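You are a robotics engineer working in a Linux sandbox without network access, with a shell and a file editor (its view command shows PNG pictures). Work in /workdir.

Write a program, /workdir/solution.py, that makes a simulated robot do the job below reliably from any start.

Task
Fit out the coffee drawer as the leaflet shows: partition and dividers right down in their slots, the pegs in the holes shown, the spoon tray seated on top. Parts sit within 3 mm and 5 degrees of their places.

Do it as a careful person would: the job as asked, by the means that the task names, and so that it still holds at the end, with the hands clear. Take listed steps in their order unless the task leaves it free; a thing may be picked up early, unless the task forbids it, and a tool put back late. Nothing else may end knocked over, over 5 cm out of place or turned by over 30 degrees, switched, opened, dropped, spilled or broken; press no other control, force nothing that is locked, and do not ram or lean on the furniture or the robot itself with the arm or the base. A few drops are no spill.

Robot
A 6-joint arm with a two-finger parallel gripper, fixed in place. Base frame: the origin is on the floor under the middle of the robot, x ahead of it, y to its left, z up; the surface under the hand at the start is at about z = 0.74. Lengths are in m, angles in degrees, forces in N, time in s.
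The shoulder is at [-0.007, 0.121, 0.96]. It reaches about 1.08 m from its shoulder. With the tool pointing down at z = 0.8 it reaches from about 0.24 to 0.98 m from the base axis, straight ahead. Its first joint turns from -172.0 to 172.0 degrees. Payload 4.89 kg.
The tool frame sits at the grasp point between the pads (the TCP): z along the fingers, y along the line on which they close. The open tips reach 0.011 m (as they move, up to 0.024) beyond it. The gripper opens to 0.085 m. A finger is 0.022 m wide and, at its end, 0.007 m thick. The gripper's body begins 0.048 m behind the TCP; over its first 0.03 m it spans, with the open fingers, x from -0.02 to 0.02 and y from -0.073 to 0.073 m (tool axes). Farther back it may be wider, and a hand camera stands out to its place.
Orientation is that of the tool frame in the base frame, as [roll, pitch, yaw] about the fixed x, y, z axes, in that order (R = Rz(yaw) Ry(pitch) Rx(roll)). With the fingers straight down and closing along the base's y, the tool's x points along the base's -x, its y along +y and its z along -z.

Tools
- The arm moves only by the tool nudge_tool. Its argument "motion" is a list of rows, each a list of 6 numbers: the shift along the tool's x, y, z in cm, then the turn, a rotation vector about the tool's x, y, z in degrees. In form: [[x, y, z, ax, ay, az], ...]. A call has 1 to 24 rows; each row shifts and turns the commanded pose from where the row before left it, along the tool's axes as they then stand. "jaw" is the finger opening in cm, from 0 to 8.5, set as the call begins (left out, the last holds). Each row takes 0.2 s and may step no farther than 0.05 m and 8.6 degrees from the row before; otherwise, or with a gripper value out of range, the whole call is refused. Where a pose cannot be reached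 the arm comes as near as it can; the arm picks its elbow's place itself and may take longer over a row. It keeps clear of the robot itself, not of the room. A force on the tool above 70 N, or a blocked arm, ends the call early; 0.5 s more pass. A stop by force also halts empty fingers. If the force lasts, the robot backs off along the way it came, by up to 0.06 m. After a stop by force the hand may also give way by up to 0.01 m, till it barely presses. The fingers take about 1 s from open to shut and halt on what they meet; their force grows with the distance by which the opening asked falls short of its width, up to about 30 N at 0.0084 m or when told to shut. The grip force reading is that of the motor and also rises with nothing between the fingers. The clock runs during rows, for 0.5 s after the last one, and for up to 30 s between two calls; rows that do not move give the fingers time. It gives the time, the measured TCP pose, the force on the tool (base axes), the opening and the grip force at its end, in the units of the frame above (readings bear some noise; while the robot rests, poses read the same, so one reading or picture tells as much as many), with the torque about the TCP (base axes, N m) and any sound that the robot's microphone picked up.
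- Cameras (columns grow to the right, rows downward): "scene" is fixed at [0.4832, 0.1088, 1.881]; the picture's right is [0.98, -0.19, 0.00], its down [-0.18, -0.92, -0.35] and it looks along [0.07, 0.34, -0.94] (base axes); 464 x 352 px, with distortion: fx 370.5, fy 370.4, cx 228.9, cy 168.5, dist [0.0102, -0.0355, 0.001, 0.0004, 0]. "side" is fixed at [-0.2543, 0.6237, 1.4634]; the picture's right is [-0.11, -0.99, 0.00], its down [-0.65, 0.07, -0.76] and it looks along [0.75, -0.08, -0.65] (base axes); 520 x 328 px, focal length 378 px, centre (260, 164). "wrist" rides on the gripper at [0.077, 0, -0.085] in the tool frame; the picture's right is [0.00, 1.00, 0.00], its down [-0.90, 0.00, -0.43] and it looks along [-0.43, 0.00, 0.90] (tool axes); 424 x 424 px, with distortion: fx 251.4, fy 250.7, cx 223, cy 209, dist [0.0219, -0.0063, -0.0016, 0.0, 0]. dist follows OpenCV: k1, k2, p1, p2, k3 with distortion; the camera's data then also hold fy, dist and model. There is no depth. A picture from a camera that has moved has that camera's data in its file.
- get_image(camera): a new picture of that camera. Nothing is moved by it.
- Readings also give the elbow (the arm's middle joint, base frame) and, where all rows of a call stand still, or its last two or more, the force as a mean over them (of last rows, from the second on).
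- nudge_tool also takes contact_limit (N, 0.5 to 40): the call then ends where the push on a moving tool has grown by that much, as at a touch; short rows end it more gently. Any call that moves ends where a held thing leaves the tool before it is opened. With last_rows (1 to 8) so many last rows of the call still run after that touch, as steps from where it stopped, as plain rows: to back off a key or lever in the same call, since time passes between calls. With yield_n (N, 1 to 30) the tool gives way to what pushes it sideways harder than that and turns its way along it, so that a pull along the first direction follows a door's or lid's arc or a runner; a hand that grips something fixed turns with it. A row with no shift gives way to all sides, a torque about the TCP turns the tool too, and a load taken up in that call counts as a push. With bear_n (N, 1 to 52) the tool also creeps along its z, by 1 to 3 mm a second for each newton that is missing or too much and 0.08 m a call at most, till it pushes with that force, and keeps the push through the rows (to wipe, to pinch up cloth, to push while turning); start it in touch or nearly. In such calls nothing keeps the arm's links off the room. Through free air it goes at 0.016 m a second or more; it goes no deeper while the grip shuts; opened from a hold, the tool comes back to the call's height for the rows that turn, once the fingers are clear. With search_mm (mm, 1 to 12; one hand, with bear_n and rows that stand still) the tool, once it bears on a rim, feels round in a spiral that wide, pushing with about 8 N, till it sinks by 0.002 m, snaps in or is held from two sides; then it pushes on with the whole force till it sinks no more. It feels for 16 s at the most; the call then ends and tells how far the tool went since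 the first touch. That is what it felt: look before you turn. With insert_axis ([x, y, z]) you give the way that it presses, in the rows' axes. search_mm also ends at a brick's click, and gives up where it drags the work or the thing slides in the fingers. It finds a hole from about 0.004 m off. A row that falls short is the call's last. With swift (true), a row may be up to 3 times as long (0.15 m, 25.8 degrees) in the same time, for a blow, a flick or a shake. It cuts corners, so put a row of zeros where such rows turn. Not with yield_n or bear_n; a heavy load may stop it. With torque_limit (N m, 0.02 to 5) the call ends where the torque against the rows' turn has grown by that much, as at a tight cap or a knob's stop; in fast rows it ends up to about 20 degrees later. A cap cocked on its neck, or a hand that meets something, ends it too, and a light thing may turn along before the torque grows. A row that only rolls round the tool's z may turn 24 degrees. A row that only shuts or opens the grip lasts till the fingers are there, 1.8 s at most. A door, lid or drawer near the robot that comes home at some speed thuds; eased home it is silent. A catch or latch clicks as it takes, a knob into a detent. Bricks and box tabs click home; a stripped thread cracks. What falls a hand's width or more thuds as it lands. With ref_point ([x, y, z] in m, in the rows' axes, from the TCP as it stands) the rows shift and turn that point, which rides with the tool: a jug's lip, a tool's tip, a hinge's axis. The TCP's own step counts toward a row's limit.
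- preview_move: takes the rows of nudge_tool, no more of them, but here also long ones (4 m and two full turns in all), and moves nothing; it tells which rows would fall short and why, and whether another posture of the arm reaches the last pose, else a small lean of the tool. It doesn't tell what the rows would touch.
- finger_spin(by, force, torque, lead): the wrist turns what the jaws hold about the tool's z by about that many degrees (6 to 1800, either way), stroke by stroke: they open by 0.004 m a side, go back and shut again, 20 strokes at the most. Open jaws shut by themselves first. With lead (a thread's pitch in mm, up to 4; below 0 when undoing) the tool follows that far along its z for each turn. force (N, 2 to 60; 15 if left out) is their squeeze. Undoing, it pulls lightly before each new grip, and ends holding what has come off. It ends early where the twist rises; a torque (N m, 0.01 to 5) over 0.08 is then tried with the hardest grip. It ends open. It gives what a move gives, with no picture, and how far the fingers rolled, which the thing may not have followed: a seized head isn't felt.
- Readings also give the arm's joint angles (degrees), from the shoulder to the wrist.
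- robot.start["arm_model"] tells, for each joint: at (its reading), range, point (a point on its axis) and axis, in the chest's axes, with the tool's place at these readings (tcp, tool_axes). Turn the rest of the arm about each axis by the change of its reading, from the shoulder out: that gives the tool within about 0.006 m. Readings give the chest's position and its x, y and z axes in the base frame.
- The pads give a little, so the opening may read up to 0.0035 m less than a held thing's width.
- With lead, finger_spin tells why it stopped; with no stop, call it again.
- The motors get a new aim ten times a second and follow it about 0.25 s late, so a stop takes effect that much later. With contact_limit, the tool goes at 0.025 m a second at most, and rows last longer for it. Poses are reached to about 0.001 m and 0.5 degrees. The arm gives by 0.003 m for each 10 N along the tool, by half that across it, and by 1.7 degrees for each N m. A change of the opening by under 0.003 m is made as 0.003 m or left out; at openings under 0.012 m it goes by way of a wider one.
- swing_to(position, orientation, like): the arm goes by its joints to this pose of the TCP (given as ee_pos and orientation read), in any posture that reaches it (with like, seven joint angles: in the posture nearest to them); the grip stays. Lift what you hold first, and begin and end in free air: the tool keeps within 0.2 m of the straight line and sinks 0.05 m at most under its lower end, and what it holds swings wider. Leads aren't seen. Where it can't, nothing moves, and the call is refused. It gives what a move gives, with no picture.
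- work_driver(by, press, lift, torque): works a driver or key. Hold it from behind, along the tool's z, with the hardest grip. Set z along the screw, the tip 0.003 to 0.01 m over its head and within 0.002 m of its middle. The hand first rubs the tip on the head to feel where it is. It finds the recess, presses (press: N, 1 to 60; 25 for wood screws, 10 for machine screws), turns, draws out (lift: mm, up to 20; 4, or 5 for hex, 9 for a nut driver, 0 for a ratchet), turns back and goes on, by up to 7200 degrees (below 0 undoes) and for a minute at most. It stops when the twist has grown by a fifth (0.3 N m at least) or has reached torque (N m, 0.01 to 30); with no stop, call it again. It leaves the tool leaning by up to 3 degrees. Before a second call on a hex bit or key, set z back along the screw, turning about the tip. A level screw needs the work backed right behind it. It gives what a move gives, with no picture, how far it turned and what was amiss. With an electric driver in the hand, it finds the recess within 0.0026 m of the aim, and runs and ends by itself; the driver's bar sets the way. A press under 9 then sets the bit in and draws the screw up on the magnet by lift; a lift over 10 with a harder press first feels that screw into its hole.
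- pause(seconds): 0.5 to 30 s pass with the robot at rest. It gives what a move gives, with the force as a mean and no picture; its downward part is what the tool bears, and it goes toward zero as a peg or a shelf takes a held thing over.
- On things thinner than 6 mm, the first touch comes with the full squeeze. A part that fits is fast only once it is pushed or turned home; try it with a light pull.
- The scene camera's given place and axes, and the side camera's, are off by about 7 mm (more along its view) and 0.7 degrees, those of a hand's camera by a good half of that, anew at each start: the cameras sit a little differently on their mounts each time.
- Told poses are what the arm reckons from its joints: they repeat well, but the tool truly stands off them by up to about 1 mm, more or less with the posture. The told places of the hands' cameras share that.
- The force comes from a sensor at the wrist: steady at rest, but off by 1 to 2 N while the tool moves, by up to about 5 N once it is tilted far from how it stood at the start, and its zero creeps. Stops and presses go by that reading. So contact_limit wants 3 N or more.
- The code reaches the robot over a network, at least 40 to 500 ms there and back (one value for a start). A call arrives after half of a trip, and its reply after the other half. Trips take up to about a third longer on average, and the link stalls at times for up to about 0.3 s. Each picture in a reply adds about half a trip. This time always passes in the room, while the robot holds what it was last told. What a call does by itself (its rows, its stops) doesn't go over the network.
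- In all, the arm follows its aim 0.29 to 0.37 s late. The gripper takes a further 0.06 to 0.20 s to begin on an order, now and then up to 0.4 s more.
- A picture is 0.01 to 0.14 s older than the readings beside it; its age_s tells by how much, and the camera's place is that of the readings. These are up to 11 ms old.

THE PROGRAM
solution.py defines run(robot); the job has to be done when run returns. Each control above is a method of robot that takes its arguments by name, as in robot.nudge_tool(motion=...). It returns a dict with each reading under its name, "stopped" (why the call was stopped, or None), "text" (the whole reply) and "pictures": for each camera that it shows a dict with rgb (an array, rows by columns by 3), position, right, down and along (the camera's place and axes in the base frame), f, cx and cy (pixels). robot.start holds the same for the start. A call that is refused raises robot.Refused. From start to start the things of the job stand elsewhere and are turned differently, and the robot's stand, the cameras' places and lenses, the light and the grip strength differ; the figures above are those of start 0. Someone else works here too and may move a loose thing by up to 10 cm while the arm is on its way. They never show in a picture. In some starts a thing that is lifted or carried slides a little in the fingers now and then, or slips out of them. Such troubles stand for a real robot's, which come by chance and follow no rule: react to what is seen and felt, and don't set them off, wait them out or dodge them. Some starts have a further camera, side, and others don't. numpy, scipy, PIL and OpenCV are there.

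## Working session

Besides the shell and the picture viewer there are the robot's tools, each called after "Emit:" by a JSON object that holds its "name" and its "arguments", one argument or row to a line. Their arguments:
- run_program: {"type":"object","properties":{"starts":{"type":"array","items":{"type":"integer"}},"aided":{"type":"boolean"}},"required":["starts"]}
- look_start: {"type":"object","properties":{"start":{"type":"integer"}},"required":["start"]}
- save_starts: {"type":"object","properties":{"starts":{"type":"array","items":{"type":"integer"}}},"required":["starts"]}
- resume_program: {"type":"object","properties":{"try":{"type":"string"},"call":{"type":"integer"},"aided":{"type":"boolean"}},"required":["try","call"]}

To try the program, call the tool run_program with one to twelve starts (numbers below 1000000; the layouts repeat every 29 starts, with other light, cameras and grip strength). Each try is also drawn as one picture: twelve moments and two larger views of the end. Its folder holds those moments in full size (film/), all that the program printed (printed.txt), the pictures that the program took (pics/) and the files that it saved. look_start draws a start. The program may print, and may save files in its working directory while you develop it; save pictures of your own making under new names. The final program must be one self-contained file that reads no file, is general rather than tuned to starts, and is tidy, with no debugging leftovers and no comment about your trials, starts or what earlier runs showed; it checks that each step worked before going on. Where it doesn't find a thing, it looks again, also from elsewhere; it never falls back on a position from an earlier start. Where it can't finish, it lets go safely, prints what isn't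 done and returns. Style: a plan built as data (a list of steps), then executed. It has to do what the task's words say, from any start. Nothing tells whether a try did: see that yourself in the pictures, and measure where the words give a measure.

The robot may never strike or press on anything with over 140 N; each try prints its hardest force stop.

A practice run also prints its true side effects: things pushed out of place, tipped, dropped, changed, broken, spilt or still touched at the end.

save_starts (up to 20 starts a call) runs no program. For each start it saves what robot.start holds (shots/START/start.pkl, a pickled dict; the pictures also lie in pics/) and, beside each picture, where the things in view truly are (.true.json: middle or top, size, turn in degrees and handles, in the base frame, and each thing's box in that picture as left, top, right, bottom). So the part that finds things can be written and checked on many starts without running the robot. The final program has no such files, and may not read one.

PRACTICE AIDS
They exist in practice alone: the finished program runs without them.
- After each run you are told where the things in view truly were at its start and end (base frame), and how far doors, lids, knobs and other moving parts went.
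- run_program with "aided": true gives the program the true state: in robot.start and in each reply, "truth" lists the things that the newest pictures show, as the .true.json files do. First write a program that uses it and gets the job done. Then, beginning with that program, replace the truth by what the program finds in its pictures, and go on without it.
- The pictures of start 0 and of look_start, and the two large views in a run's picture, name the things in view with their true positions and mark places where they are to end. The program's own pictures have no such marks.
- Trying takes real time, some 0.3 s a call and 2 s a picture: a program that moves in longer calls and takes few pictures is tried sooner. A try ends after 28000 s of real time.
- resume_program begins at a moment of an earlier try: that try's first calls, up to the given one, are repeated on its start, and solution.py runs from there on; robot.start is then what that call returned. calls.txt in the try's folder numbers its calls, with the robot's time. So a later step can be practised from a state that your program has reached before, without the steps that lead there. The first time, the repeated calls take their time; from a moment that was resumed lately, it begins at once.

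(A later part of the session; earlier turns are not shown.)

```bash
cd /workdir; cat src/10_model.py src/20_arm.py
```

```text
"""Fits out the coffee drawer as its leaflet shows.

Lengths are in metres, angles in degrees, poses are 4x4 matrices.  The drawer's frame has its
origin under the middle of the hole grid, x to the drawer's right and y to its back.
"""
import heapq
from collections import namedtuple
from dataclasses import dataclass
from functools import cache, cached_property
from itertools import product

import cv2
import numpy as np
from numpy.linalg import inv, norm
from scipy.ndimage import map_coordinates
from scipy.optimize import least_squares
from scipy.spatial.transform import Rotation


# ------------------------------------------------------------------------------------ geometry

UP = np.array([0.0, 0.0, 1.0])


def shift(x=0.0, y=0.0, z=0.0):
    pose = np.eye(4)
    pose[:3, 3] = x, y, z
    return pose


def turn(x=0.0, y=0.0, z=0.0):
    pose = np.eye(4)
    pose[:3, :3] = cv2.Rodrigues(np.radians([x, y, z], dtype=float))[0]
    return pose


def level_pose(x, y, z, yaw):
    return shift(x, y, z) @ turn(z=yaw)


def hand_pose(position, heading, tilt=0.0):
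    """The tool pointing down, its camera looking along heading, leaning that way by tilt."""
    return shift(*position) @ turn(z=heading) @ turn(y=180 - tilt)


def nudged(pose, change):
    return pose @ shift(*change[:3]) @ turn(*change[3:6])


def moved(pose, points):
    return np.asarray(points, float) @ pose[:3, :3].T + pose[:3, 3]


def yaw_of(pose):
    return np.degrees(np.arctan2(pose[1, 0], pose[0, 0]))


def turn_of(pose):
    return Rotation.from_matrix(pose[:3, :3]).as_rotvec(degrees=True)


def wrapped(angle):
    return (angle + 180) % 360 - 180


def apart(a, b):
    """Distance and angle between two poses."""
    step = inv(a) @ b
    return norm(step[:3, 3]), norm(turn_of(step))


def lattice(xs, ys, zs):
    return np.array(list(product(*map(np.atleast_1d, (xs, ys, zs)))), float)


def ring(radius, z, count=24):
    angles = np.arange(count) * 2 * np.pi / count
    return np.c_[radius * np.cos(angles), radius * np.sin(angles), np.full(count, z)]


def between(start, goal, step=0.01, swing=3.0, eased=False):
    """Poses on the straight way from start (left out) to goal."""
    distance, angle = apart(start, goal)
    count = int(np.ceil(max(distance / step, angle / swing, 1) * (1.5 if eased else 1)))
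    share = np.arange(1, count + 1) / count
    if eased:
        share = share * share * (3 - 2 * share)
    rotation = turn_of(inv(start) @ goal)
    poses = np.tile(np.eye(4), (count, 1, 1))
    turns = Rotation.from_rotvec(np.outer(share, rotation), degrees=True).as_matrix()
    poses[:, :3, :3] = start[:3, :3] @ turns
    poses[:, :3, 3] = start[:3, 3] + np.outer(share, goal[:3, 3] - start[:3, 3])
    return poses


class Box(namedtuple("Box", "pose half")):
    @staticmethod
    def spanning(xs, ys, zs):
        limits = np.array([xs, ys, zs], float)
        return Box(shift(*limits.mean(1)), abs(limits[:, 1] - limits[:, 0]) / 2)

    def at(self, pose):
        return Box(pose @ self.pose, self.half)

    @property
    def corners(self):
        return moved(self.pose, lattice([-1, 1], [-1, 1], [-1, 1]) * self.half)

    def distance(self, points):
        beyond = abs(moved(inv(self.pose), points)) - self.half
        return norm(np.maximum(beyond, 0), axis=-1) + np.minimum(beyond.max(-1), 0)

    def hides(self, eye, points):
        back = inv(self.pose)
        eye = moved(back, eye)
        rays = moved(back, points) - eye + 1e-12
        a, b = (-self.half - eye) / rays, (self.half - eye) / rays
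        enter, leave = np.minimum(a, b).max(-1), np.maximum(a, b).min(-1)
        return (enter < leave) & (enter > 0) & (enter < 0.99)


def placed(boxes, pose):
    return [box.at(pose) for box in boxes]


# ------------------------------------------------------------------------------------- the kit

TABLE_Z, FLOOR_Z, BOARD_Z, RIM_Z, PANEL_Z = 0.740, 0.752, 0.7645, 0.826, 0.846
RACK_Z, RACK_PITCH = 0.746, 0.036
HOLE_PITCH, HOLE_RADIUS = 0.032, 0.0049
HOLES = lattice((np.arange(4) - 1.5) * HOLE_PITCH, (np.arange(6) - 2.5) * HOLE_PITCH, BOARD_Z)
PEG_RADIUS, PEG_BODY, PIN_RADIUS, PIN_LENGTH = 0.011, 0.058, 0.0048, 0.011
TRAY_FEET = 0.008

WALL_BOXES = [Box.spanning(*limits) for limits in (
    ((-0.2845, -0.2727), (-0.117, 0.117), (TABLE_Z, RIM_Z)),
    ((0.0875, 0.0995), (-0.117, 0.117), (TABLE_Z, RIM_Z)),
    ((-0.2845, 0.0995), (0.105, 0.117), (TABLE_Z, RIM_Z)),
    ((-0.2845, 0.0995), (-0.117, -0.105), (TABLE_Z, RIM_Z)),
    ((-0.2975, 0.1125), (-0.137, -0.117), (TABLE_Z, PANEL_Z)),
    ((-0.160, -0.025), (-0.172, -0.137), (0.785, 0.836)))]
FLOOR_BOX = Box.spanning((-0.2845, 0.0995), (-0.117, 0.117), (TABLE_Z, FLOOR_Z))
BOARD_BOX = Box.spanning((-0.086, 0.0875), (-0.105, 0.105), (TABLE_Z, BOARD_Z))
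DRAWER_BOXES = WALL_BOXES + [FLOOR_BOX, BOARD_BOX]
RACK_BOX = Box.spanning((-0.080, 0.080), (-0.105, 0.105), (TABLE_Z, 0.760))
SHEET, SHEET_SIZE = shift(z=0.8204) @ turn(x=60), (0.420, 0.297)
LEAFLET_BOXES = [Box.spanning((-0.213, 0.213), (0, 0.300), (-0.15, 0.003)).at(SHEET),
                 Box.spanning((-0.215, 0.215), (-0.016, 0.230), (TABLE_Z, 0.823))]


@dataclass(frozen=True)
class Kind:
    """A sort of part.  Its frame lies in the middle of its main body, z up as it is fitted."""
    name: str
    size: tuple
    colour: str
    notches: tuple = ()

    @property
    def half(self):
        return np.array(self.size) / 2

    @property
    def box(self):
        return Box(np.eye(4), self.half)

    @property
    def turns(self):
        """The turns that leave the part as it is."""
        return np.array([turn(z=angle) for angle in range(0, 360, 15 if self is PEG else 180)])


PARTITION = Kind("partition", (0.216, 0.009, 0.070), "red")
LONG = Kind("long divider", (0.216, 0.006, 0.050), "pale", (-0.052, 0.0, 0.052))
CROSS = Kind("cross divider", (0.1775, 0.006, 0.050), "brown")
PEG = Kind("peg", (2 * PEG_RADIUS, 2 * PEG_RADIUS, PEG_BODY), "red")
TRAY = Kind("spoon tray", (0.200, 0.056, 0.020), "red")
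BLOCK = Kind("peg block", (0.210, 0.040, 0.020), "brown")
RACK_ORDER = (PARTITION, LONG, LONG, CROSS, CROSS, CROSS)

PEG_OUTLINE = np.vstack([ring(PEG_RADIUS, -PEG_BODY / 2), ring(PEG_RADIUS, PEG_BODY / 2 - 0.002),
                         ring(PEG_RADIUS - 0.002, PEG_BODY / 2)])
PIN_BOX = Box.spanning((-PIN_RADIUS, PIN_RADIUS), (-PIN_RADIUS, PIN_RADIUS),
                       (-PEG_BODY / 2 - PIN_LENGTH, -PEG_BODY / 2))


@dataclass(eq=False)
class Part:
    kind: Kind
    pose: np.ndarray

    @property
    def boxes(self):
        return placed([self.kind.box] + [PIN_BOX] * (self.kind is PEG), self.pose)

    @property
    def outline(self):
        return PEG_OUTLINE if self.kind is PEG else self.kind.box.corners


# ------------------------------------------------------------------------------------ the plan

Step = namedtuple("Step", "label kind place")

LANE_X, LANE_HALF = -0.1857, 0.029
PLAN = [
    Step("partition", PARTITION, level_pose(-0.0924, 0, FLOOR_Z + 0.035, 90)),
    Step("right long divider", LONG, level_pose(LANE_X + LANE_HALF, 0, FLOOR_Z + 0.025, 90)),
    Step("left long divider", LONG, level_pose(LANE_X - LANE_HALF, 0, FLOOR_Z + 0.025, 90)),
    Step("middle cross divider", CROSS, level_pose(LANE_X, 0, FLOOR_Z + 0.025, 0)),
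    Step("back cross divider", CROSS, level_pose(LANE_X, 0.052, FLOOR_Z + 0.025, 0)),
    Step("front cross divider", CROSS, level_pose(LANE_X, -0.052, FLOOR_Z + 0.025, 0)),
    Step("back left peg", PEG, shift(-0.048, 0.048, BOARD_Z + PEG_BODY / 2)),
    Step("back right peg", PEG, shift(0.048, 0.048, BOARD_Z + PEG_BODY / 2)),
    Step("front left peg", PEG, shift(-0.048, -0.048, BOARD_Z + PEG_BODY / 2)),
    Step("front right peg", PEG, shift(0.048, -0.048, BOARD_Z + PEG_BODY / 2)),
    Step("spoon tray", TRAY, level_pose(LANE_X, 0, FLOOR_Z + 0.060, 90)),
]


class Trouble(Exception):
    """A move or a look did not turn out as it should."""


class GiveUp(Exception):
    """The job cannot be finished."""


# ----------------------------------------------------------------------------------- the robot

OPEN = 0.085


def tip_reach(gap):
    """How far the finger tips stand beyond the TCP at this opening."""
    return np.sqrt(0.0575 ** 2 - (gap / 2 - 0.0056) ** 2) - 0.033


@cache
def hand_spheres(gap):
    """The gripper and its camera as rows of x, y, z, radius in the tool frame."""
    tip, side = tip_reach(gap), gap / 2
    swing = np.arccos((side - 0.0056) / 0.0575) - 1.0
    crank = (0.0306 + 0.0318 * np.cos(swing), -0.0835 + 0.0318 * np.sin(swing))
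    knuckle, hinge = (side + 0.0255, tip - 0.051), (side + 0.0075, tip - 0.0445)
    links = (((side + 0.0037, tip - 0.0035), (side + 0.0037, tip - 0.035), 0.0038, (-0.0076, 0, 0.0076)),
             ((side + 0.007, tip - 0.038), knuckle, 0.007, (-0.007, 0.007)),
             (knuckle, crank, 0.008, (0,)), (crank, (0.0306, -0.0835), 0.010, (0,)),
             (hinge, (0.0132, -0.0775), 0.008, (-0.012, 0.012)))
    finger = np.array([(x, y, z, radius) for start, end, radius, xs in links for x in xs
                       for y, z in np.linspace(start, end, int(norm(np.subtract(end, start)) / radius / 1.4) + 2)]
                      + [(0, 0.018, -0.083, 0.022), (0, 0.012, -0.100, 0.031)])
    body = [(0, 0, -0.122, 0.040), (0, 0, -0.148, 0.042), (0, 0, -0.180, 0.046),
            (0.050, 0, -0.110, 0.020), (0.083, 0, -0.098, 0.026)]
    return np.vstack([finger, finger * (1, -1, 1, 1), body])


def hand_boxes(gap):
    """What of the hand its own camera sees, in the tool frame."""
    tip, side = tip_reach(gap), gap / 2
    boxes = [Box.spanning((-0.030, 0.024), (-0.04, 0.04), (-0.075, -0.060))]
    for sign in (-1, 1):
        boxes += [Box.spanning(xs, sign * np.array(ys), zs) for xs, ys, zs in (
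            ((-0.0115, 0.0115), (side, side + 0.009), (tip - 0.038, tip)),
            ((-0.015, 0.015), (side, side + 0.034), (tip - 0.060, tip - 0.030)),
            ((-0.020, 0.020), (side * 0.6, 0.075), (-0.075, tip - 0.042)))]
    return boxes


def part_spheres(kind):
    """A held part as spheres in its own frame."""
    if kind is PEG:
        pin = [(0, 0, -PEG_BODY / 2 - PIN_LENGTH + PIN_RADIUS, PIN_RADIUS)]
        return np.array([(0, 0, z, PEG_RADIUS) for z in (-0.019, 0, 0.019)] + pin)
    radius = 0.003
    spans = [np.linspace(-h, h, int(np.ceil(h / 0.012)) + 1) for h in kind.half - radius]
    return np.c_[lattice(*spans), np.full(np.prod([len(s) for s in spans]), radius)]


class Kinematics:
    """Closed-form posture of the arm (elbow up) from the robot's own description of its joints."""

    def __init__(self, start):
        model = start["arm_model"]
        points = np.array(model["point"]) + start["chest position"]
        axes, tcp = np.array(model["axis"]), np.array(model["tcp"]) + start["chest position"]
        side = axes[1] / norm(axes[1])

        def in_plane(a, b):
            return norm(np.cross(points[a] - points[b], side))

        self.base = points[0]
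        self.upper, self.fore = in_plane(1, 3), in_plane(3, 4)
        wrist = points[5] + axes[5] * ((points[6] - points[5]) @ axes[5])
        self.link = norm(np.cross(wrist - points[4], side))
        self.offset, self.tool = (wrist - self.base) @ side, norm(tcp - wrist)

    def bearing(self, position):
        return np.degrees(np.arctan2(position[1] - self.base[1], position[0] - self.base[0]))

    def solve(self, poses):
        """For each pose: the reach to spare (below 0 if there is none) and spheres round the arm."""
        x_axis, z_axis = poses[:, :3, 0], poses[:, :3, 2]
        wrist = poses[:, :3, 3] - self.tool * z_axis - self.base
        radius = np.maximum(np.hypot(wrist[:, 0], wrist[:, 1]), self.offset + 1e-6)
        pan = np.arctan2(wrist[:, 1], wrist[:, 0]) - np.arcsin(self.offset / radius)
        ahead = np.c_[np.cos(pan), np.sin(pan), 0 * pan]
        side = np.cross(UP, ahead)
        link = np.cross(z_axis, side)
        bend = norm(link, axis=1)
        link /= bend[:, None] + 1e-9
        roll = np.degrees(np.arctan2((np.cross(link, z_axis) * x_axis).sum(1), -(link * x_axis).sum(1)))
        knuckle = wrist - self.link * link
        out, rise = (knuckle * ahead).sum(1), knuckle[:, 2]
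        span = np.hypot(out, rise)
        spare = np.minimum(self.upper + self.fore - 0.004 - span, out - 0.235)
        spare[(abs(roll) > 168) | (bend < 0.35) | ((link * ahead).sum(1) < -0.1)] = -1
        cosine = (span ** 2 + self.upper ** 2 - self.fore ** 2) / (2 * span * self.upper)
        lift = np.arctan2(rise, out) + np.arccos(np.clip(cosine, -1, 1))
        elbow = self.upper * (np.cos(lift)[:, None] * ahead + np.outer(np.sin(lift), UP))
        forearm_end = knuckle - self.offset * side
        centres = [wrist, wrist - 0.03 * z_axis, wrist - 0.05 * link, knuckle, knuckle - 0.03 * link,
                   knuckle - 0.06 * side, forearm_end, forearm_end - 0.02 * side]
        centres += [forearm_end + share * (elbow - forearm_end) for share in (0.2, 0.4, 0.6)]
        return spare, np.stack(centres, 1) + self.base, np.array([0.052] * 8 + [0.045] * 3)

    def clearance(self, poses, spheres, boxes, margin=0.05):
        """Least gap of hand and arm to the boxes and the table at each pose; -1 out of reach."""
        poses = np.asarray(poses).reshape(-1, 4, 4)
        spare, arm, arm_radii = self.solve(poses)
        result = np.full(len(poses), -1.0)
        good = spare > 0
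        hand = spheres[:, :3] @ poses[good, :3, :3].transpose(0, 2, 1) + poses[good, None, :3, 3]
        centres, radii = np.concatenate([hand, arm[good]], 1), np.r_[spheres[:, 3], arm_radii]
        gaps = np.minimum(centres[..., 2] - radii - TABLE_Z + 0.003, margin)
        for box in boxes:
            near = centres[..., 2] - radii < box.corners[:, 2].max() + margin
            gaps[near] = np.minimum(gaps[near], box.distance(centres[near]) - radii[near.nonzero()[1]])
        result[good] = gaps.min(1)
        return result


class Arm:
    """Moves the tool to poses in the base frame; keeps the pose last asked for and the latest readings."""

    def __init__(self, robot):
        self.robot, self.reading = robot, robot.start
        self.aim = self.pose

    @property
    def pose(self):
        pose = shift(*self.reading["ee_pos"])
        pose[:3, :3] = Rotation.from_euler("xyz", self.reading["orientation"], degrees=True).as_matrix()
        return pose

    @property
    def gap(self):
        return self.reading["finger_gap"]

    @property
    def load(self):
        """Force and torque on the tool."""
        return np.r_[self.reading.get("mean force", self.reading["wrist_force"]), self.reading["moment"]]

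    def follow(self, poses, **options):
        """Goes through the poses, one to a row; tells whether it got to the last."""
        for first in range(0, len(poses), 24):
            chain = [self.aim, *poses[first:first + 24]]
            steps = [inv(a) @ b for a, b in zip(chain, chain[1:])]
            rows = [[float(value) for value in (*step[:3, 3] * 100, *turn_of(step))] for step in steps]
            self.reading = self.robot.nudge_tool(motion=rows, **options)
            stopped, self.aim = self.reading["stopped"], chain[-1]
            if stopped and "row's line" in stopped:
                line = np.concatenate([between(a, b, 0.0001) for a, b in zip(chain, chain[1:])])
                self.aim = line[norm(line[:, :3, 3] - self.pose[:3, 3], axis=1).argmin()]
            elif stopped:
                self.aim = self.pose
            if stopped:
                return False
        return True

    def glide(self, *goals):
        chain = [self.aim, *goals]
        poses = [pose for a, b in zip(chain, goals) for pose in between(a, b, 0.04, 8.0, eased=True)]
        return self.follow(poses + poses[-1:])

    def retrim(self):
        """In free air: takes up the creep between the pose asked for and the pose reached."""
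        step = inv(self.aim) @ self.pose
        creep, noise = np.r_[step[:3, 3], turn_of(step)], np.repeat((0.0005, 0.2), 3)
        self.aim = nudged(self.aim, creep - np.clip(0.6 * creep, -noise, noise))

    def feel(self, goal, limit, step=0.004):
        """Goes slowly towards goal; tells whether it got there without meeting anything."""
        return self.follow([*between(self.aim, goal, step, 1.0), goal, goal, goal], contact_limit=limit)

    def rest(self, rows=3, **options):
        return self.follow([self.aim] * rows, **options)

    def set_gap(self, gap):
        self.rest(1, jaw=round(float(gap) * 100, 2))
```

```bash
cd /workdir; cat src/30_view.py src/40_find.py
```

```text
# ------------------------------------------------------------------------------------ pictures

def soft(value, threshold, width):
    return np.clip((value - threshold) / width, -1, 1)


def table_tint(rgb):
    """The colour cast of a picture, read off its grey parts."""
    pixels = np.log(cv2.blur(rgb, (5, 5))[::4, ::4].reshape(-1, 3) + 4.0)
    tints, tint = pixels - pixels[:, 1:2], np.zeros(3)
    for width in (0.2, 0.1):
        grey = (abs(tints - tint).max(1) < width) & (pixels[:, 1] > 4.0) & (pixels[:, 1] < 5.3)
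        if grey.sum() > 100:
            tint = np.median(tints[grey], 0)
    return np.exp(tint)


class View:
    """One picture with its camera.  'told' is the camera's pose as given, 'pose' as corrected."""

    def __init__(self, picture, tint=None, correction=np.eye(4)):
        rgb = np.asarray(picture["rgb"], np.float32)
        self.tint = table_tint(rgb) if tint is None else tint
        self.rgb = (rgb / self.tint).astype(np.float32)
        self.focal = np.array([picture["f"], picture.get("fy", picture["f"])], float)
        self.centre = np.array([picture["cx"], picture["cy"]], float) - 0.5
        self.dist = np.array(picture.get("dist", np.zeros(5)), float)
        self.told = shift(*picture["position"])
        axes = np.array([picture["right"], picture["down"], picture["along"]], float).T
        self.told[:3, :3] = Rotation.from_matrix(axes).as_matrix()
        self.pose = self.told @ correction
        self.free = np.ones(rgb.shape[:2], np.float32)
        self.tool = None

    @property
    def eye(self):
        return self.pose[:3, 3]

    def project(self, points, pose=None):
        local = moved(inv(self.pose if pose is None else pose), points)
        depth = np.maximum(local[..., 2], 1e-3)
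        x, y = np.clip(local[..., 0] / depth, -30, 30), np.clip(local[..., 1] / depth, -30, 30)
        k1, k2, p1, p2, k3 = self.dist
        r2 = np.minimum(x * x + y * y, 1.6)
        gain = 1 + r2 * (k1 + r2 * (k2 + r2 * k3))
        bent = np.stack([x * gain + 2 * p1 * x * y + p2 * (r2 + 2 * x * x),
                         y * gain + 2 * p2 * x * y + p1 * (r2 + 2 * y * y)], -1)
        return bent * self.focal + self.centre

    def on_plane(self, pixels, z):
        ideal = cv2.undistortPoints(((pixels - self.centre) / self.focal)[:, None], np.eye(3), self.dist)
        rays = np.c_[ideal[:, 0], np.ones(len(pixels))] @ self.pose[:3, :3].T
        return self.eye + rays * ((z - self.eye[2]) / np.minimum(rays[:, 2:], -1e-3))

    def cover(self, points, grow=0):
        """Mask of the pixels that the convex body with these corners covers."""
        mask = np.zeros(self.free.shape, np.uint8)
        hull = cv2.convexHull(np.round(self.project(points) * 16).astype(np.int32))
        cv2.fillConvexPoly(mask, hull, 1, shift=4)
        return cv2.dilate(mask, np.ones((2 * grow + 1, 2 * grow + 1), np.uint8)) > 0

    def read(self, image, pixels, order=1):
        return map_coordinates(image, [pixels[..., 1], pixels[..., 0]], order=order, cval=0.0)

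    def sees(self, points, boxes=()):
        seen = self.read(self.free, self.project(points)) > 0.99
        for box in boxes:
            seen &= ~box.hides(self.eye, points)
        return seen

    @cached_property
    def levels(self):
        """Channels that are linear in the light, for placing edges."""
        r, g, b = np.moveaxis(self.rgb, 2, 0)
        return {"red": r - 1.55 * g + 0.55 * b, "light": (r + g) / 2, "dark": -(r + g) / 2, "blue": b,
                "pale": (r + g) / 2 - 0.3 * b, "brown": r - 0.7 * b}

    @cached_property
    def marks(self):
        """Maps that read 1 where a thing of some colour shows and -1 where it does not."""
        r, g, b = np.moveaxis(np.log(cv2.GaussianBlur(self.rgb, (0, 0), 0.7) + 4), 2, 0)
        red = soft((r - g) - 0.55 * (g - b), 0.22, 0.08)
        warm = soft(0.6 * (r - g) + (g - b), 0.19, 0.08)
        light = (r + g) / 2
        grey_level = np.median(light[(warm < 0) & (self.free > 0)]) if (warm < 0).any() else light.mean()
        return {"red": red, "warm": warm, "wood": np.minimum(warm, -red),
                "white": np.minimum(soft(b, grey_level + 0.15, 0.1), soft(r - b, 0.3, -0.05)),
                "ridge": soft(light - cv2.GaussianBlur(light, (0, 0), 5), 0.0, 0.3)}


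Patch = namedtuple("Patch", "mark points weight")
Outline = namedtuple("Outline", "level corners")


def score_map(views, patches, frame, xs, ys, yaws, cell, boxes=(), marks=None):
    """How well a pattern fits at each yaw, y and x of a level frame, from -1 to 1."""
    pad = int(max(norm(patch.points[:, :2], axis=1).max() for patch in patches) / cell) + 2
    width, height = int((xs[1] - xs[0]) / cell) + 1, int((ys[1] - ys[0]) / cell) + 1
    x, y = np.meshgrid(xs[0] + np.arange(-pad, width + pad) * cell,
                       ys[0] + np.arange(-pad, height + pad) * cell)
    scores, maps = np.zeros((len(yaws), height, width), np.float32), {}
    for patch in patches:
        for z in np.unique(patch.points[:, 2]):
            if (patch.mark, z) not in maps:
                ground = moved(frame, np.stack([x, y, np.full_like(x, z)], -1))
                seen = np.array([view.sees(ground, boxes) for view in views])
                values = np.array([view.read((marks[view] if marks else view.marks)[patch.mark],
                                             view.project(ground)) for view in views])
                maps[patch.mark, z] = ((values * seen).sum(0) / np.maximum(seen.sum(0), 1)).astype(np.float32)
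            layer = maps[patch.mark, z] * np.float32(patch.weight / len(patch.points))
            for score, yaw in zip(scores, yaws):
                spots = moved(turn(z=yaw), patch.points[patch.points[:, 2] == z])[:, :2]
                for i, j in np.round(spots / cell).astype(int) + pad:
                    score += layer[j:j + height, i:i + width]
    return scores / sum(abs(patch.weight) for patch in patches)


def search(views, patches, frame, xs, ys, yaws, cell=0.003, **options):
    """The level pose within the given ranges of a frame at which a pattern fits best, and its score."""
    scores = score_map(views, patches, frame, xs, ys, yaws, cell, **options)
    k, j, i = np.unravel_index(scores.argmax(), scores.shape)
    return frame @ level_pose(xs[0] + i * cell, ys[0] + j * cell, 0, yaws[k]), float(scores[k, j, i])


Edges = namedtuple("Edges", "points pixels normals tried")


def find_edges(view, pose, outlines, reach, boxes=(), avoid=None):
    """Follows the outlines of convex bodies and finds where, across them, their level falls."""
    found, tried = [], 0
    across = np.arange(-reach - 1, reach + 1.01, 0.5)
    for outline in outlines:
        pixels = view.project(moved(pose, outline.corners))
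        hull = cv2.convexHull(pixels.astype(np.float32), returnPoints=False).ravel()
        lengths = norm(pixels[np.roll(hull, -1)] - pixels[hull], axis=1)
        ends = np.cumsum(lengths)
        along = np.arange(0.7, ends[-1], max(1.5, ends[-1] / 2500))
        side = np.searchsorted(ends, along)
        share = (1 - (ends[side] - along) / lengths[side])[:, None]
        first, second = outline.corners[hull[side]], outline.corners[np.roll(hull, -1)[side]]
        points = first + share * (second - first)
        start = view.project(moved(pose, points))
        tangents = view.project(moved(pose, points + 0.01 * (second - first))) - start
        normals = tangents[:, ::-1] * (1, -1) / (norm(tangents, axis=1, keepdims=True) + 1e-12)
        lines = start[:, None] + across[None, :, None] * normals[:, None]
        usable = view.sees(moved(pose, points), boxes) & (view.read(view.free, lines).min(1) > 0.99)
        if avoid is not None:
            usable &= view.read(avoid.astype(np.float32), start + 1.5 * normals) < 0.1
        points, start, normals, lines = points[usable], start[usable], normals[usable], lines[usable]
        tried += len(points)
        if not len(points):
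            continue
        sideways = normals[:, None, ::-1] * (1, -1)
        profile = sum(view.read(view.levels[outline.level], lines + k * sideways) for k in (-0.7, 0, 0.7)) / 3
        fall = profile[:, :-2] - profile[:, 2:]
        offsets = across[1:-1]
        peak = 1 + (fall * np.exp(-0.5 * (offsets / (reach + 0.5)) ** 2))[:, 1:-1].argmax(1)
        before, top, after = (fall[np.arange(len(peak)), peak + k] for k in (-1, 0, 1))
        lift = np.clip(0.5 * (after - before) / np.maximum(2 * top - before - after, 1e-3), -1, 1)
        clear = (top > 4) & (top > 0.9 * np.maximum(before, after))
        edge = start + (offsets[peak] + 0.5 * lift)[:, None] * normals
        found.append((points[clear], edge[clear], normals[clear]))
    if not found:
        return Edges(np.zeros((0, 3)), np.zeros((0, 2)), np.zeros((0, 2)), 0)
    return Edges(*map(np.concatenate, zip(*found)), tried)


def edge_errors(view, pose, edges, camera=None):
    return ((view.project(moved(pose, edges.points), camera) - edges.pixels) * edges.normals).sum(1)


class Fit(namedtuple("Fit", "pose count tried")):
    """A fitted pose, with how many of the points tried along the outline were found in their place."""

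    @property
    def support(self):
        return self.count / max(self.tried, 1)

    @property
    def merit(self):
        return 2 * self.count - self.tried


def fit_pose(views, pose, outlines, freedom, reaches=(6, 3, 2, 2), boxes=(), avoid=None, carried=False):
    """Lays outlines onto the pictures' edges.

    freedom tells how far the pose may be off along and about its own axes.  With carried, the pose
    is one in the tool's frame.
    """
    freedom = np.array(freedom, float)
    loose = freedom > 0
    frames = [view.tool if carried else np.eye(4) for view in views]

    def posed(values):
        change = np.zeros(6)
        change[loose] = values * freedom[loose]
        return nudged(pose, change)

    def errors(values):
        trial = posed(values)
        return np.concatenate([edge_errors(view, frame @ trial, found)
                               for view, frame, found in zip(views, frames, edges)])

    values = np.zeros(loose.sum())
    for reach in reaches:
        edges = [find_edges(view, frame @ posed(values), outlines, reach, boxes, avoid and avoid[view])
                 for view, frame in zip(views, frames)]
        tried = sum(found.tried for found in edges)
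        if sum(len(found.points) for found in edges) < 10:
            return Fit(pose, 0, tried)
        scale = reach / 4

        def cost(trial):
            error = errors(trial)
            return np.r_[np.sign(error) * scale * np.sqrt(np.log1p((error / scale) ** 2)), trial]

        values = least_squares(cost, values, diff_step=1e-4, max_nfev=15, x_scale=1.0).x
    return Fit(posed(values), int((abs(errors(values)) < 1.0).sum()), tried)


# ------------------------------------------------------------------------------ finding things

HOLE_OUTLINES = [Outline("dark", ring(HOLE_RADIUS, 0, 12) + hole) for hole in HOLES]


def dark_spots(view):
    """Where small round dark spots on wood show, taken to lie at the height of the hole board."""
    middle = view.on_plane(view.centre[None], BOARD_Z)[0]
    radius = HOLE_RADIUS * view.focal[0] / norm(middle - view.eye)
    light = cv2.GaussianBlur(np.log(view.levels["light"] + 4), (0, 0), radius / 2)
    reach = int(round(2.7 * radius))
    circle = cv2.circle(np.zeros((2 * reach + 1,) * 2, np.uint8), (reach, reach), reach, 1)
    peaks = (light == cv2.erode(light, np.ones_like(circle))) & (cv2.erode(light, circle) - light > 0.1)
    peaks &= (cv2.blur(view.marks["wood"], circle.shape) > 0.2) & (view.free > 0)
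    pixels = np.argwhere(peaks)[:, ::-1].astype(float)
    return view.on_plane(pixels, BOARD_Z) if len(pixels) else np.zeros((0, 3))


def find_drawer(view, base, least):
    """The drawer's frame from at least so many of its holes, or None.  With few it may be a row off."""
    spots = dark_spots(view)[:, :2]
    steps = spots[None] - spots[:, None]
    best = (0, None)
    for i, j in np.argwhere(abs(norm(steps, axis=2) - HOLE_PITCH) < 0.005):
        pose = level_pose(*spots[i], 0, np.degrees(np.arctan2(steps[i, j, 1], steps[i, j, 0])))
        if (spots[i] - base[:2]) @ pose[:2, 1] < 0:
            continue
        for radius in (1.6, 3.0, 6.0):
            local = (spots - pose[:2, 3]) @ pose[:2, :2] / HOLE_PITCH
            cells = np.round(local)
            on_grid = (norm(local - cells, axis=1) < 0.22) & (norm(cells, axis=1) < radius)
            if on_grid.sum() < 4:
                break
            pose = level_match(cells[on_grid] * HOLE_PITCH, spots[on_grid])
        else:
            for corner in product(range(-3, 1), range(-5, 1)):
                inside = on_grid & ((cells >= corner) & (cells < np.add(corner, (4, 6)))).all(1)
                count = len(set(map(tuple, cells[inside])))
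                if count > best[0]:
                    model = (cells[inside] - corner - (1.5, 2.5)) * HOLE_PITCH
                    best = (count, level_match(model, spots[inside]))
    return best[1] if best[0] >= least else None


def level_match(model, seen):
    """The level pose that lays the plane points of model best onto those seen."""
    a, b = (points @ (1, 1j) for points in (model, seen))
    spin = np.angle(np.vdot(a - a.mean(), b - b.mean()))
    origin = b.mean() - a.mean() * np.exp(1j * spin)
    return level_pose(origin.real, origin.imag, 0, np.degrees(spin))


def calibrate(views, drawers):
    """How the hand camera truly sits, and the drawer's frame, from several views of the holes."""
    edges = []
    for view, drawer in zip(views, drawers):
        walls = placed(WALL_BOXES, drawer)
        own = fit_pose([view], drawer, HOLE_OUTLINES, (0.005, 0.005, 0.01, 2, 2, 2), (3, 2), walls)
        edges.append(find_edges(view, own.pose, HOLE_OUTLINES, 2, walls))
    freedom = np.array([0.004] * 3 + [0.4] * 3 + [0.02, 0.02, 0.002, 1e-6, 1e-6, 3])

    def errors(values):
        change = values * freedom
        mount, drawer = nudged(np.eye(4), change[:6]), nudged(drawers[0], change[6:])
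        return np.concatenate([edge_errors(view, drawer, found, view.told @ mount)
                               for view, found in zip(views, edges)])

    values = least_squares(lambda trial: np.r_[errors(trial), trial], np.zeros(12), loss="soft_l1",
                           f_scale=0.4, diff_step=1e-4).x
    change = values * freedom
    return nudged(np.eye(4), change[:6]), nudged(drawers[0], change[6:]), np.median(abs(errors(values)))


def rack_place(slot):
    return shift(y=(slot - 2.5) * RACK_PITCH, z=RACK_Z + RACK_ORDER[slot].half[2])


def plate_patches(slot):
    """A plate's top edge as it stands in its slot of the rack."""
    kind, (_, y, z) = RACK_ORDER[slot], rack_place(slot)[:3, 3]
    length, top = kind.half[0], round(z + kind.half[2], 4)
    line = np.linspace(-length + 0.003, length - 0.003, 14)
    return [Patch("red" if kind is PARTITION else "ridge", lattice(line, y, top), 1.0),
            Patch("warm", lattice((-length + 0.004, length - 0.004), y, top), 0.2),
            Patch("warm", lattice((-length - 0.006, length + 0.006), y, top), -0.2)]


def rack_patches(slots):
    """The rack as seen from above with plates in these slots."""
    along, across = np.linspace(-0.07, 0.07, 6), np.linspace(-0.095, 0.095, 8)
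    around = np.vstack([lattice((-0.13, 0.13), across, 0.752), lattice(along, (-0.135, 0.135), 0.752)])
    return [Patch("warm", lattice(along, across, 0.752), 1.0), Patch("warm", around, -1.0),
            *(patch for slot in slots for patch in plate_patches(slot))]


def find_racked(views, rack, slot):
    """The plate that stands in this slot of the rack, or None."""
    spot, _ = search(views, plate_patches(slot), rack, (-0.04, 0.04), (-0.01, 0.01), np.arange(-4, 5), 0.002)
    plate = Part(RACK_ORDER[slot], spot @ rack_place(slot))
    fit = refine(views, plate, [], [], (0.003, 0.003, 0, 0, 0, 1.5), (3, 2, 2))
    note("racked", slot, pp(inv(rack @ rack_place(slot)) @ fit.pose), _, fit.support, fit.count)
    return Part(plate.kind, fit.pose) if fit.support > 0.6 else None


def top_outlines(kind):
    """The pieces of a plate's top edge."""
    length, thickness, height = kind.half
    cuts = [-length, *(notch + side for notch in kind.notches for side in (-0.0035, 0.0035)), length]
    return [Outline(kind.colour, lattice(piece, (-thickness, thickness), height))
            for piece in zip(cuts[::2], cuts[1::2])]


def find_leaflet(views, drawer):
    """The frame under the middle of the leaflet's lower edge, from its white rim, or None."""
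    side, height = SHEET_SIZE[0] / 2, SHEET_SIZE[1]
    rows, columns = np.linspace(0.02, 0.22, 5), np.linspace(0.02 - side, side - 0.02, 9)

    def border(inset):
        points = np.vstack([lattice(columns, inset, 0), lattice((inset - side, side - inset), rows, 0)])
        return moved(SHEET, points).round(4)

    frame, score = search(views, [Patch("white", border(0.005), 1.0), Patch("white", border(-0.006), -1.0)],
                          drawer, (-0.22, 0.02), (0.08, 0.28), np.arange(-16, 21, 2), 0.004)
    outline = Outline("blue", moved(SHEET, lattice((-side, side), (0, height), 0)))
    fit = fit_pose(views, frame, [outline], (0.005, 0.005, 0, 0, 0, 2), (5, 3, 2))
    note("leaflet", pp(inv(drawer) @ fit.pose), score, fit.support)
    return fit.pose if score > 0.4 and fit.support > 0.45 else None


def slab_patches(mark, half, z):
    """A flat thing of one colour with other colours round it."""
    length, width = half[:2]
    along, across = np.linspace(-length + 0.004, length - 0.004, 12), np.linspace(-width + 0.004, width - 0.004, 3)
    around = np.vstack([lattice(along, (-width - 0.008, width + 0.008), z),
                        *[lattice((-length - 0.008, length + 0.008), across, z)] * 2])
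    return [Patch(mark, lattice(along, across, z), 1.0), Patch(mark, around, -0.4)]


def silhouette(kind):
    """The outlines by which a part is placed in a picture."""
    if kind in RACK_ORDER:
        return top_outlines(kind)
    return [Outline(kind.colour, PEG_OUTLINE if kind is PEG else kind.box.corners)]


def find_block(views, frame, area, boxes):
    """The block that pegs may stand in, or None."""
    marks = {view: {"wood": np.maximum(view.marks["wood"], np.minimum(view.marks["red"], 0))} for view in views}
    pose, score = search(views, slab_patches("wood", BLOCK.half, 0.76), frame, *area, np.arange(0, 180, 3),
                         boxes=boxes, marks=marks)
    pose[2, 3] = TABLE_Z + BLOCK.half[2]
    return Part(BLOCK, refine(views, Part(BLOCK, pose), [], boxes, reaches=(4, 2, 2)).pose) if score > 0.55 else None


def red_cover(view, parts, grow):
    masks = [view.cover(moved(part.pose, part.outline), grow) for part in parts if part.kind.colour == "red"]
    return np.any(masks + [view.free < 0], axis=0)


def red_marks(view, known):
    """The view's red, with what the known parts cover set to neither red nor not."""
    red = view.marks["red"].copy()
    red[red_cover(view, known, 2) & (red > 0)] = 0
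    return {"red": red}


def refine(views, part, others, boxes, freedom=(0.005, 0.005, 0, 0, 0, 5), reaches=(8, 4, 2, 2)):
    """Fits a part to the pictures; freedom is meant along and about level axes."""
    if part.kind is PEG and part.pose[2, 2] > 0.99:
        freedom = (*freedom[:5], 0)
    level = shift(*part.pose[:3, 3])
    outlines = [Outline(each.level, moved(inv(level) @ part.pose, each.corners)) for each in silhouette(part.kind)]
    avoid = {view: red_cover(view, others, 1) for view in views} if part.kind.colour == "red" else None
    fit = fit_pose(views, level, outlines, freedom, reaches, boxes, avoid)
    return fit._replace(pose=fit.pose @ inv(level) @ part.pose)


def find_tray(views, frame, area, known, boxes):
    marks = {view: red_marks(view, known) for view in views}
    pose, score = search(views, slab_patches("red", TRAY.half, 0.76), frame, *area, np.arange(0, 180, 3),
                         boxes=boxes, marks=marks)
    pose[2, 3] = TABLE_Z + TRAY_FEET + TRAY.half[2]
    fit = refine(views, Part(TRAY, pose), known, boxes)
    return Part(TRAY, fit.pose) if score > 0.6 and fit.support > 0.5 else None


LYING = turn(y=90)


def peg_patches(pose):
    """A peg's body, and the air beyond its ends."""
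    body = np.vstack([ring(0.008, z, 4) for z in np.linspace(-0.025, 0.025, 5)])
    return [Patch("red", moved(pose, body).round(4), 1.0)]


def peg_score(views, marks, pose, boxes):
    """The share of a peg's silhouette that shows as red which nothing else explains, less what is not red."""
    points = moved(pose, np.vstack([ring(radius, z, 6) for z in np.linspace(-0.027, 0.027, 7) for radius in (0.005, 0.0095)]))
    seen = np.array([view.sees(points, boxes) for view in views])
    values = np.array([view.read(marks[view]["red"], view.project(points)) for view in views])
    values = np.where(values < 0, 3 * values, values)
    return (values * seen).sum() / max(seen.sum(), 1.5 * len(points))


def pin_side(views, pose, boxes):
    """Turns a lying peg's pose so that its pin is where the pictures show something pale."""
    def paleness(trial):
        points = moved(trial, ring(0.002, -PEG_BODY / 2 - 0.006, 4))
        values = [view.read(view.levels["pale"], view.project(points))[view.sees(points, boxes)] for view in views]
        return np.mean(np.concatenate(values + [[0]]))

    return max((pose, pose @ turn(x=180)), key=paleness)


def find_pegs(views, frame, area, known, boxes, count):
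    """Up to count pegs, standing or lying, besides the known parts."""
    blocks = [part.kind.box.at(part.pose) for part in known if part.kind is BLOCK]
    stances = ((shift(z=TABLE_Z + PIN_LENGTH + PEG_BODY / 2), [0]),
               (shift(z=TABLE_Z + PEG_RADIUS) @ LYING, np.arange(0, 180, 10)))
    pegs = []
    while len(pegs) < count:
        marks = {view: red_marks(view, known + pegs) for view in views}
        trials = []
        for stance, yaws in stances:
            spot, _ = search(views, peg_patches(stance), frame, *area, yaws, boxes=boxes, marks=marks)
            pose = level_pose(*spot[:2, 3], 0, yaw_of(spot)) @ stance
            if len(yaws) == 1 and any(block.distance(pose[:3, 3] * (1, 1, 0) + TABLE_Z * UP) < 0.001 for block in blocks):
                pose[2, 3] = TABLE_Z + BLOCK.size[2] + PEG_BODY / 2
            fit = refine(views, Part(PEG, pose), known + pegs, boxes)
            trials.append((peg_score(views, marks, fit.pose, boxes), fit))
        score, fit = max(trials, key=lambda trial: trial[0])
        if score < 0.35:
            break
        pegs.append(Part(PEG, fit.pose if fit.pose[2, 2] > 0.5 else pin_side(views, fit.pose, boxes)))
    return pegs
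```

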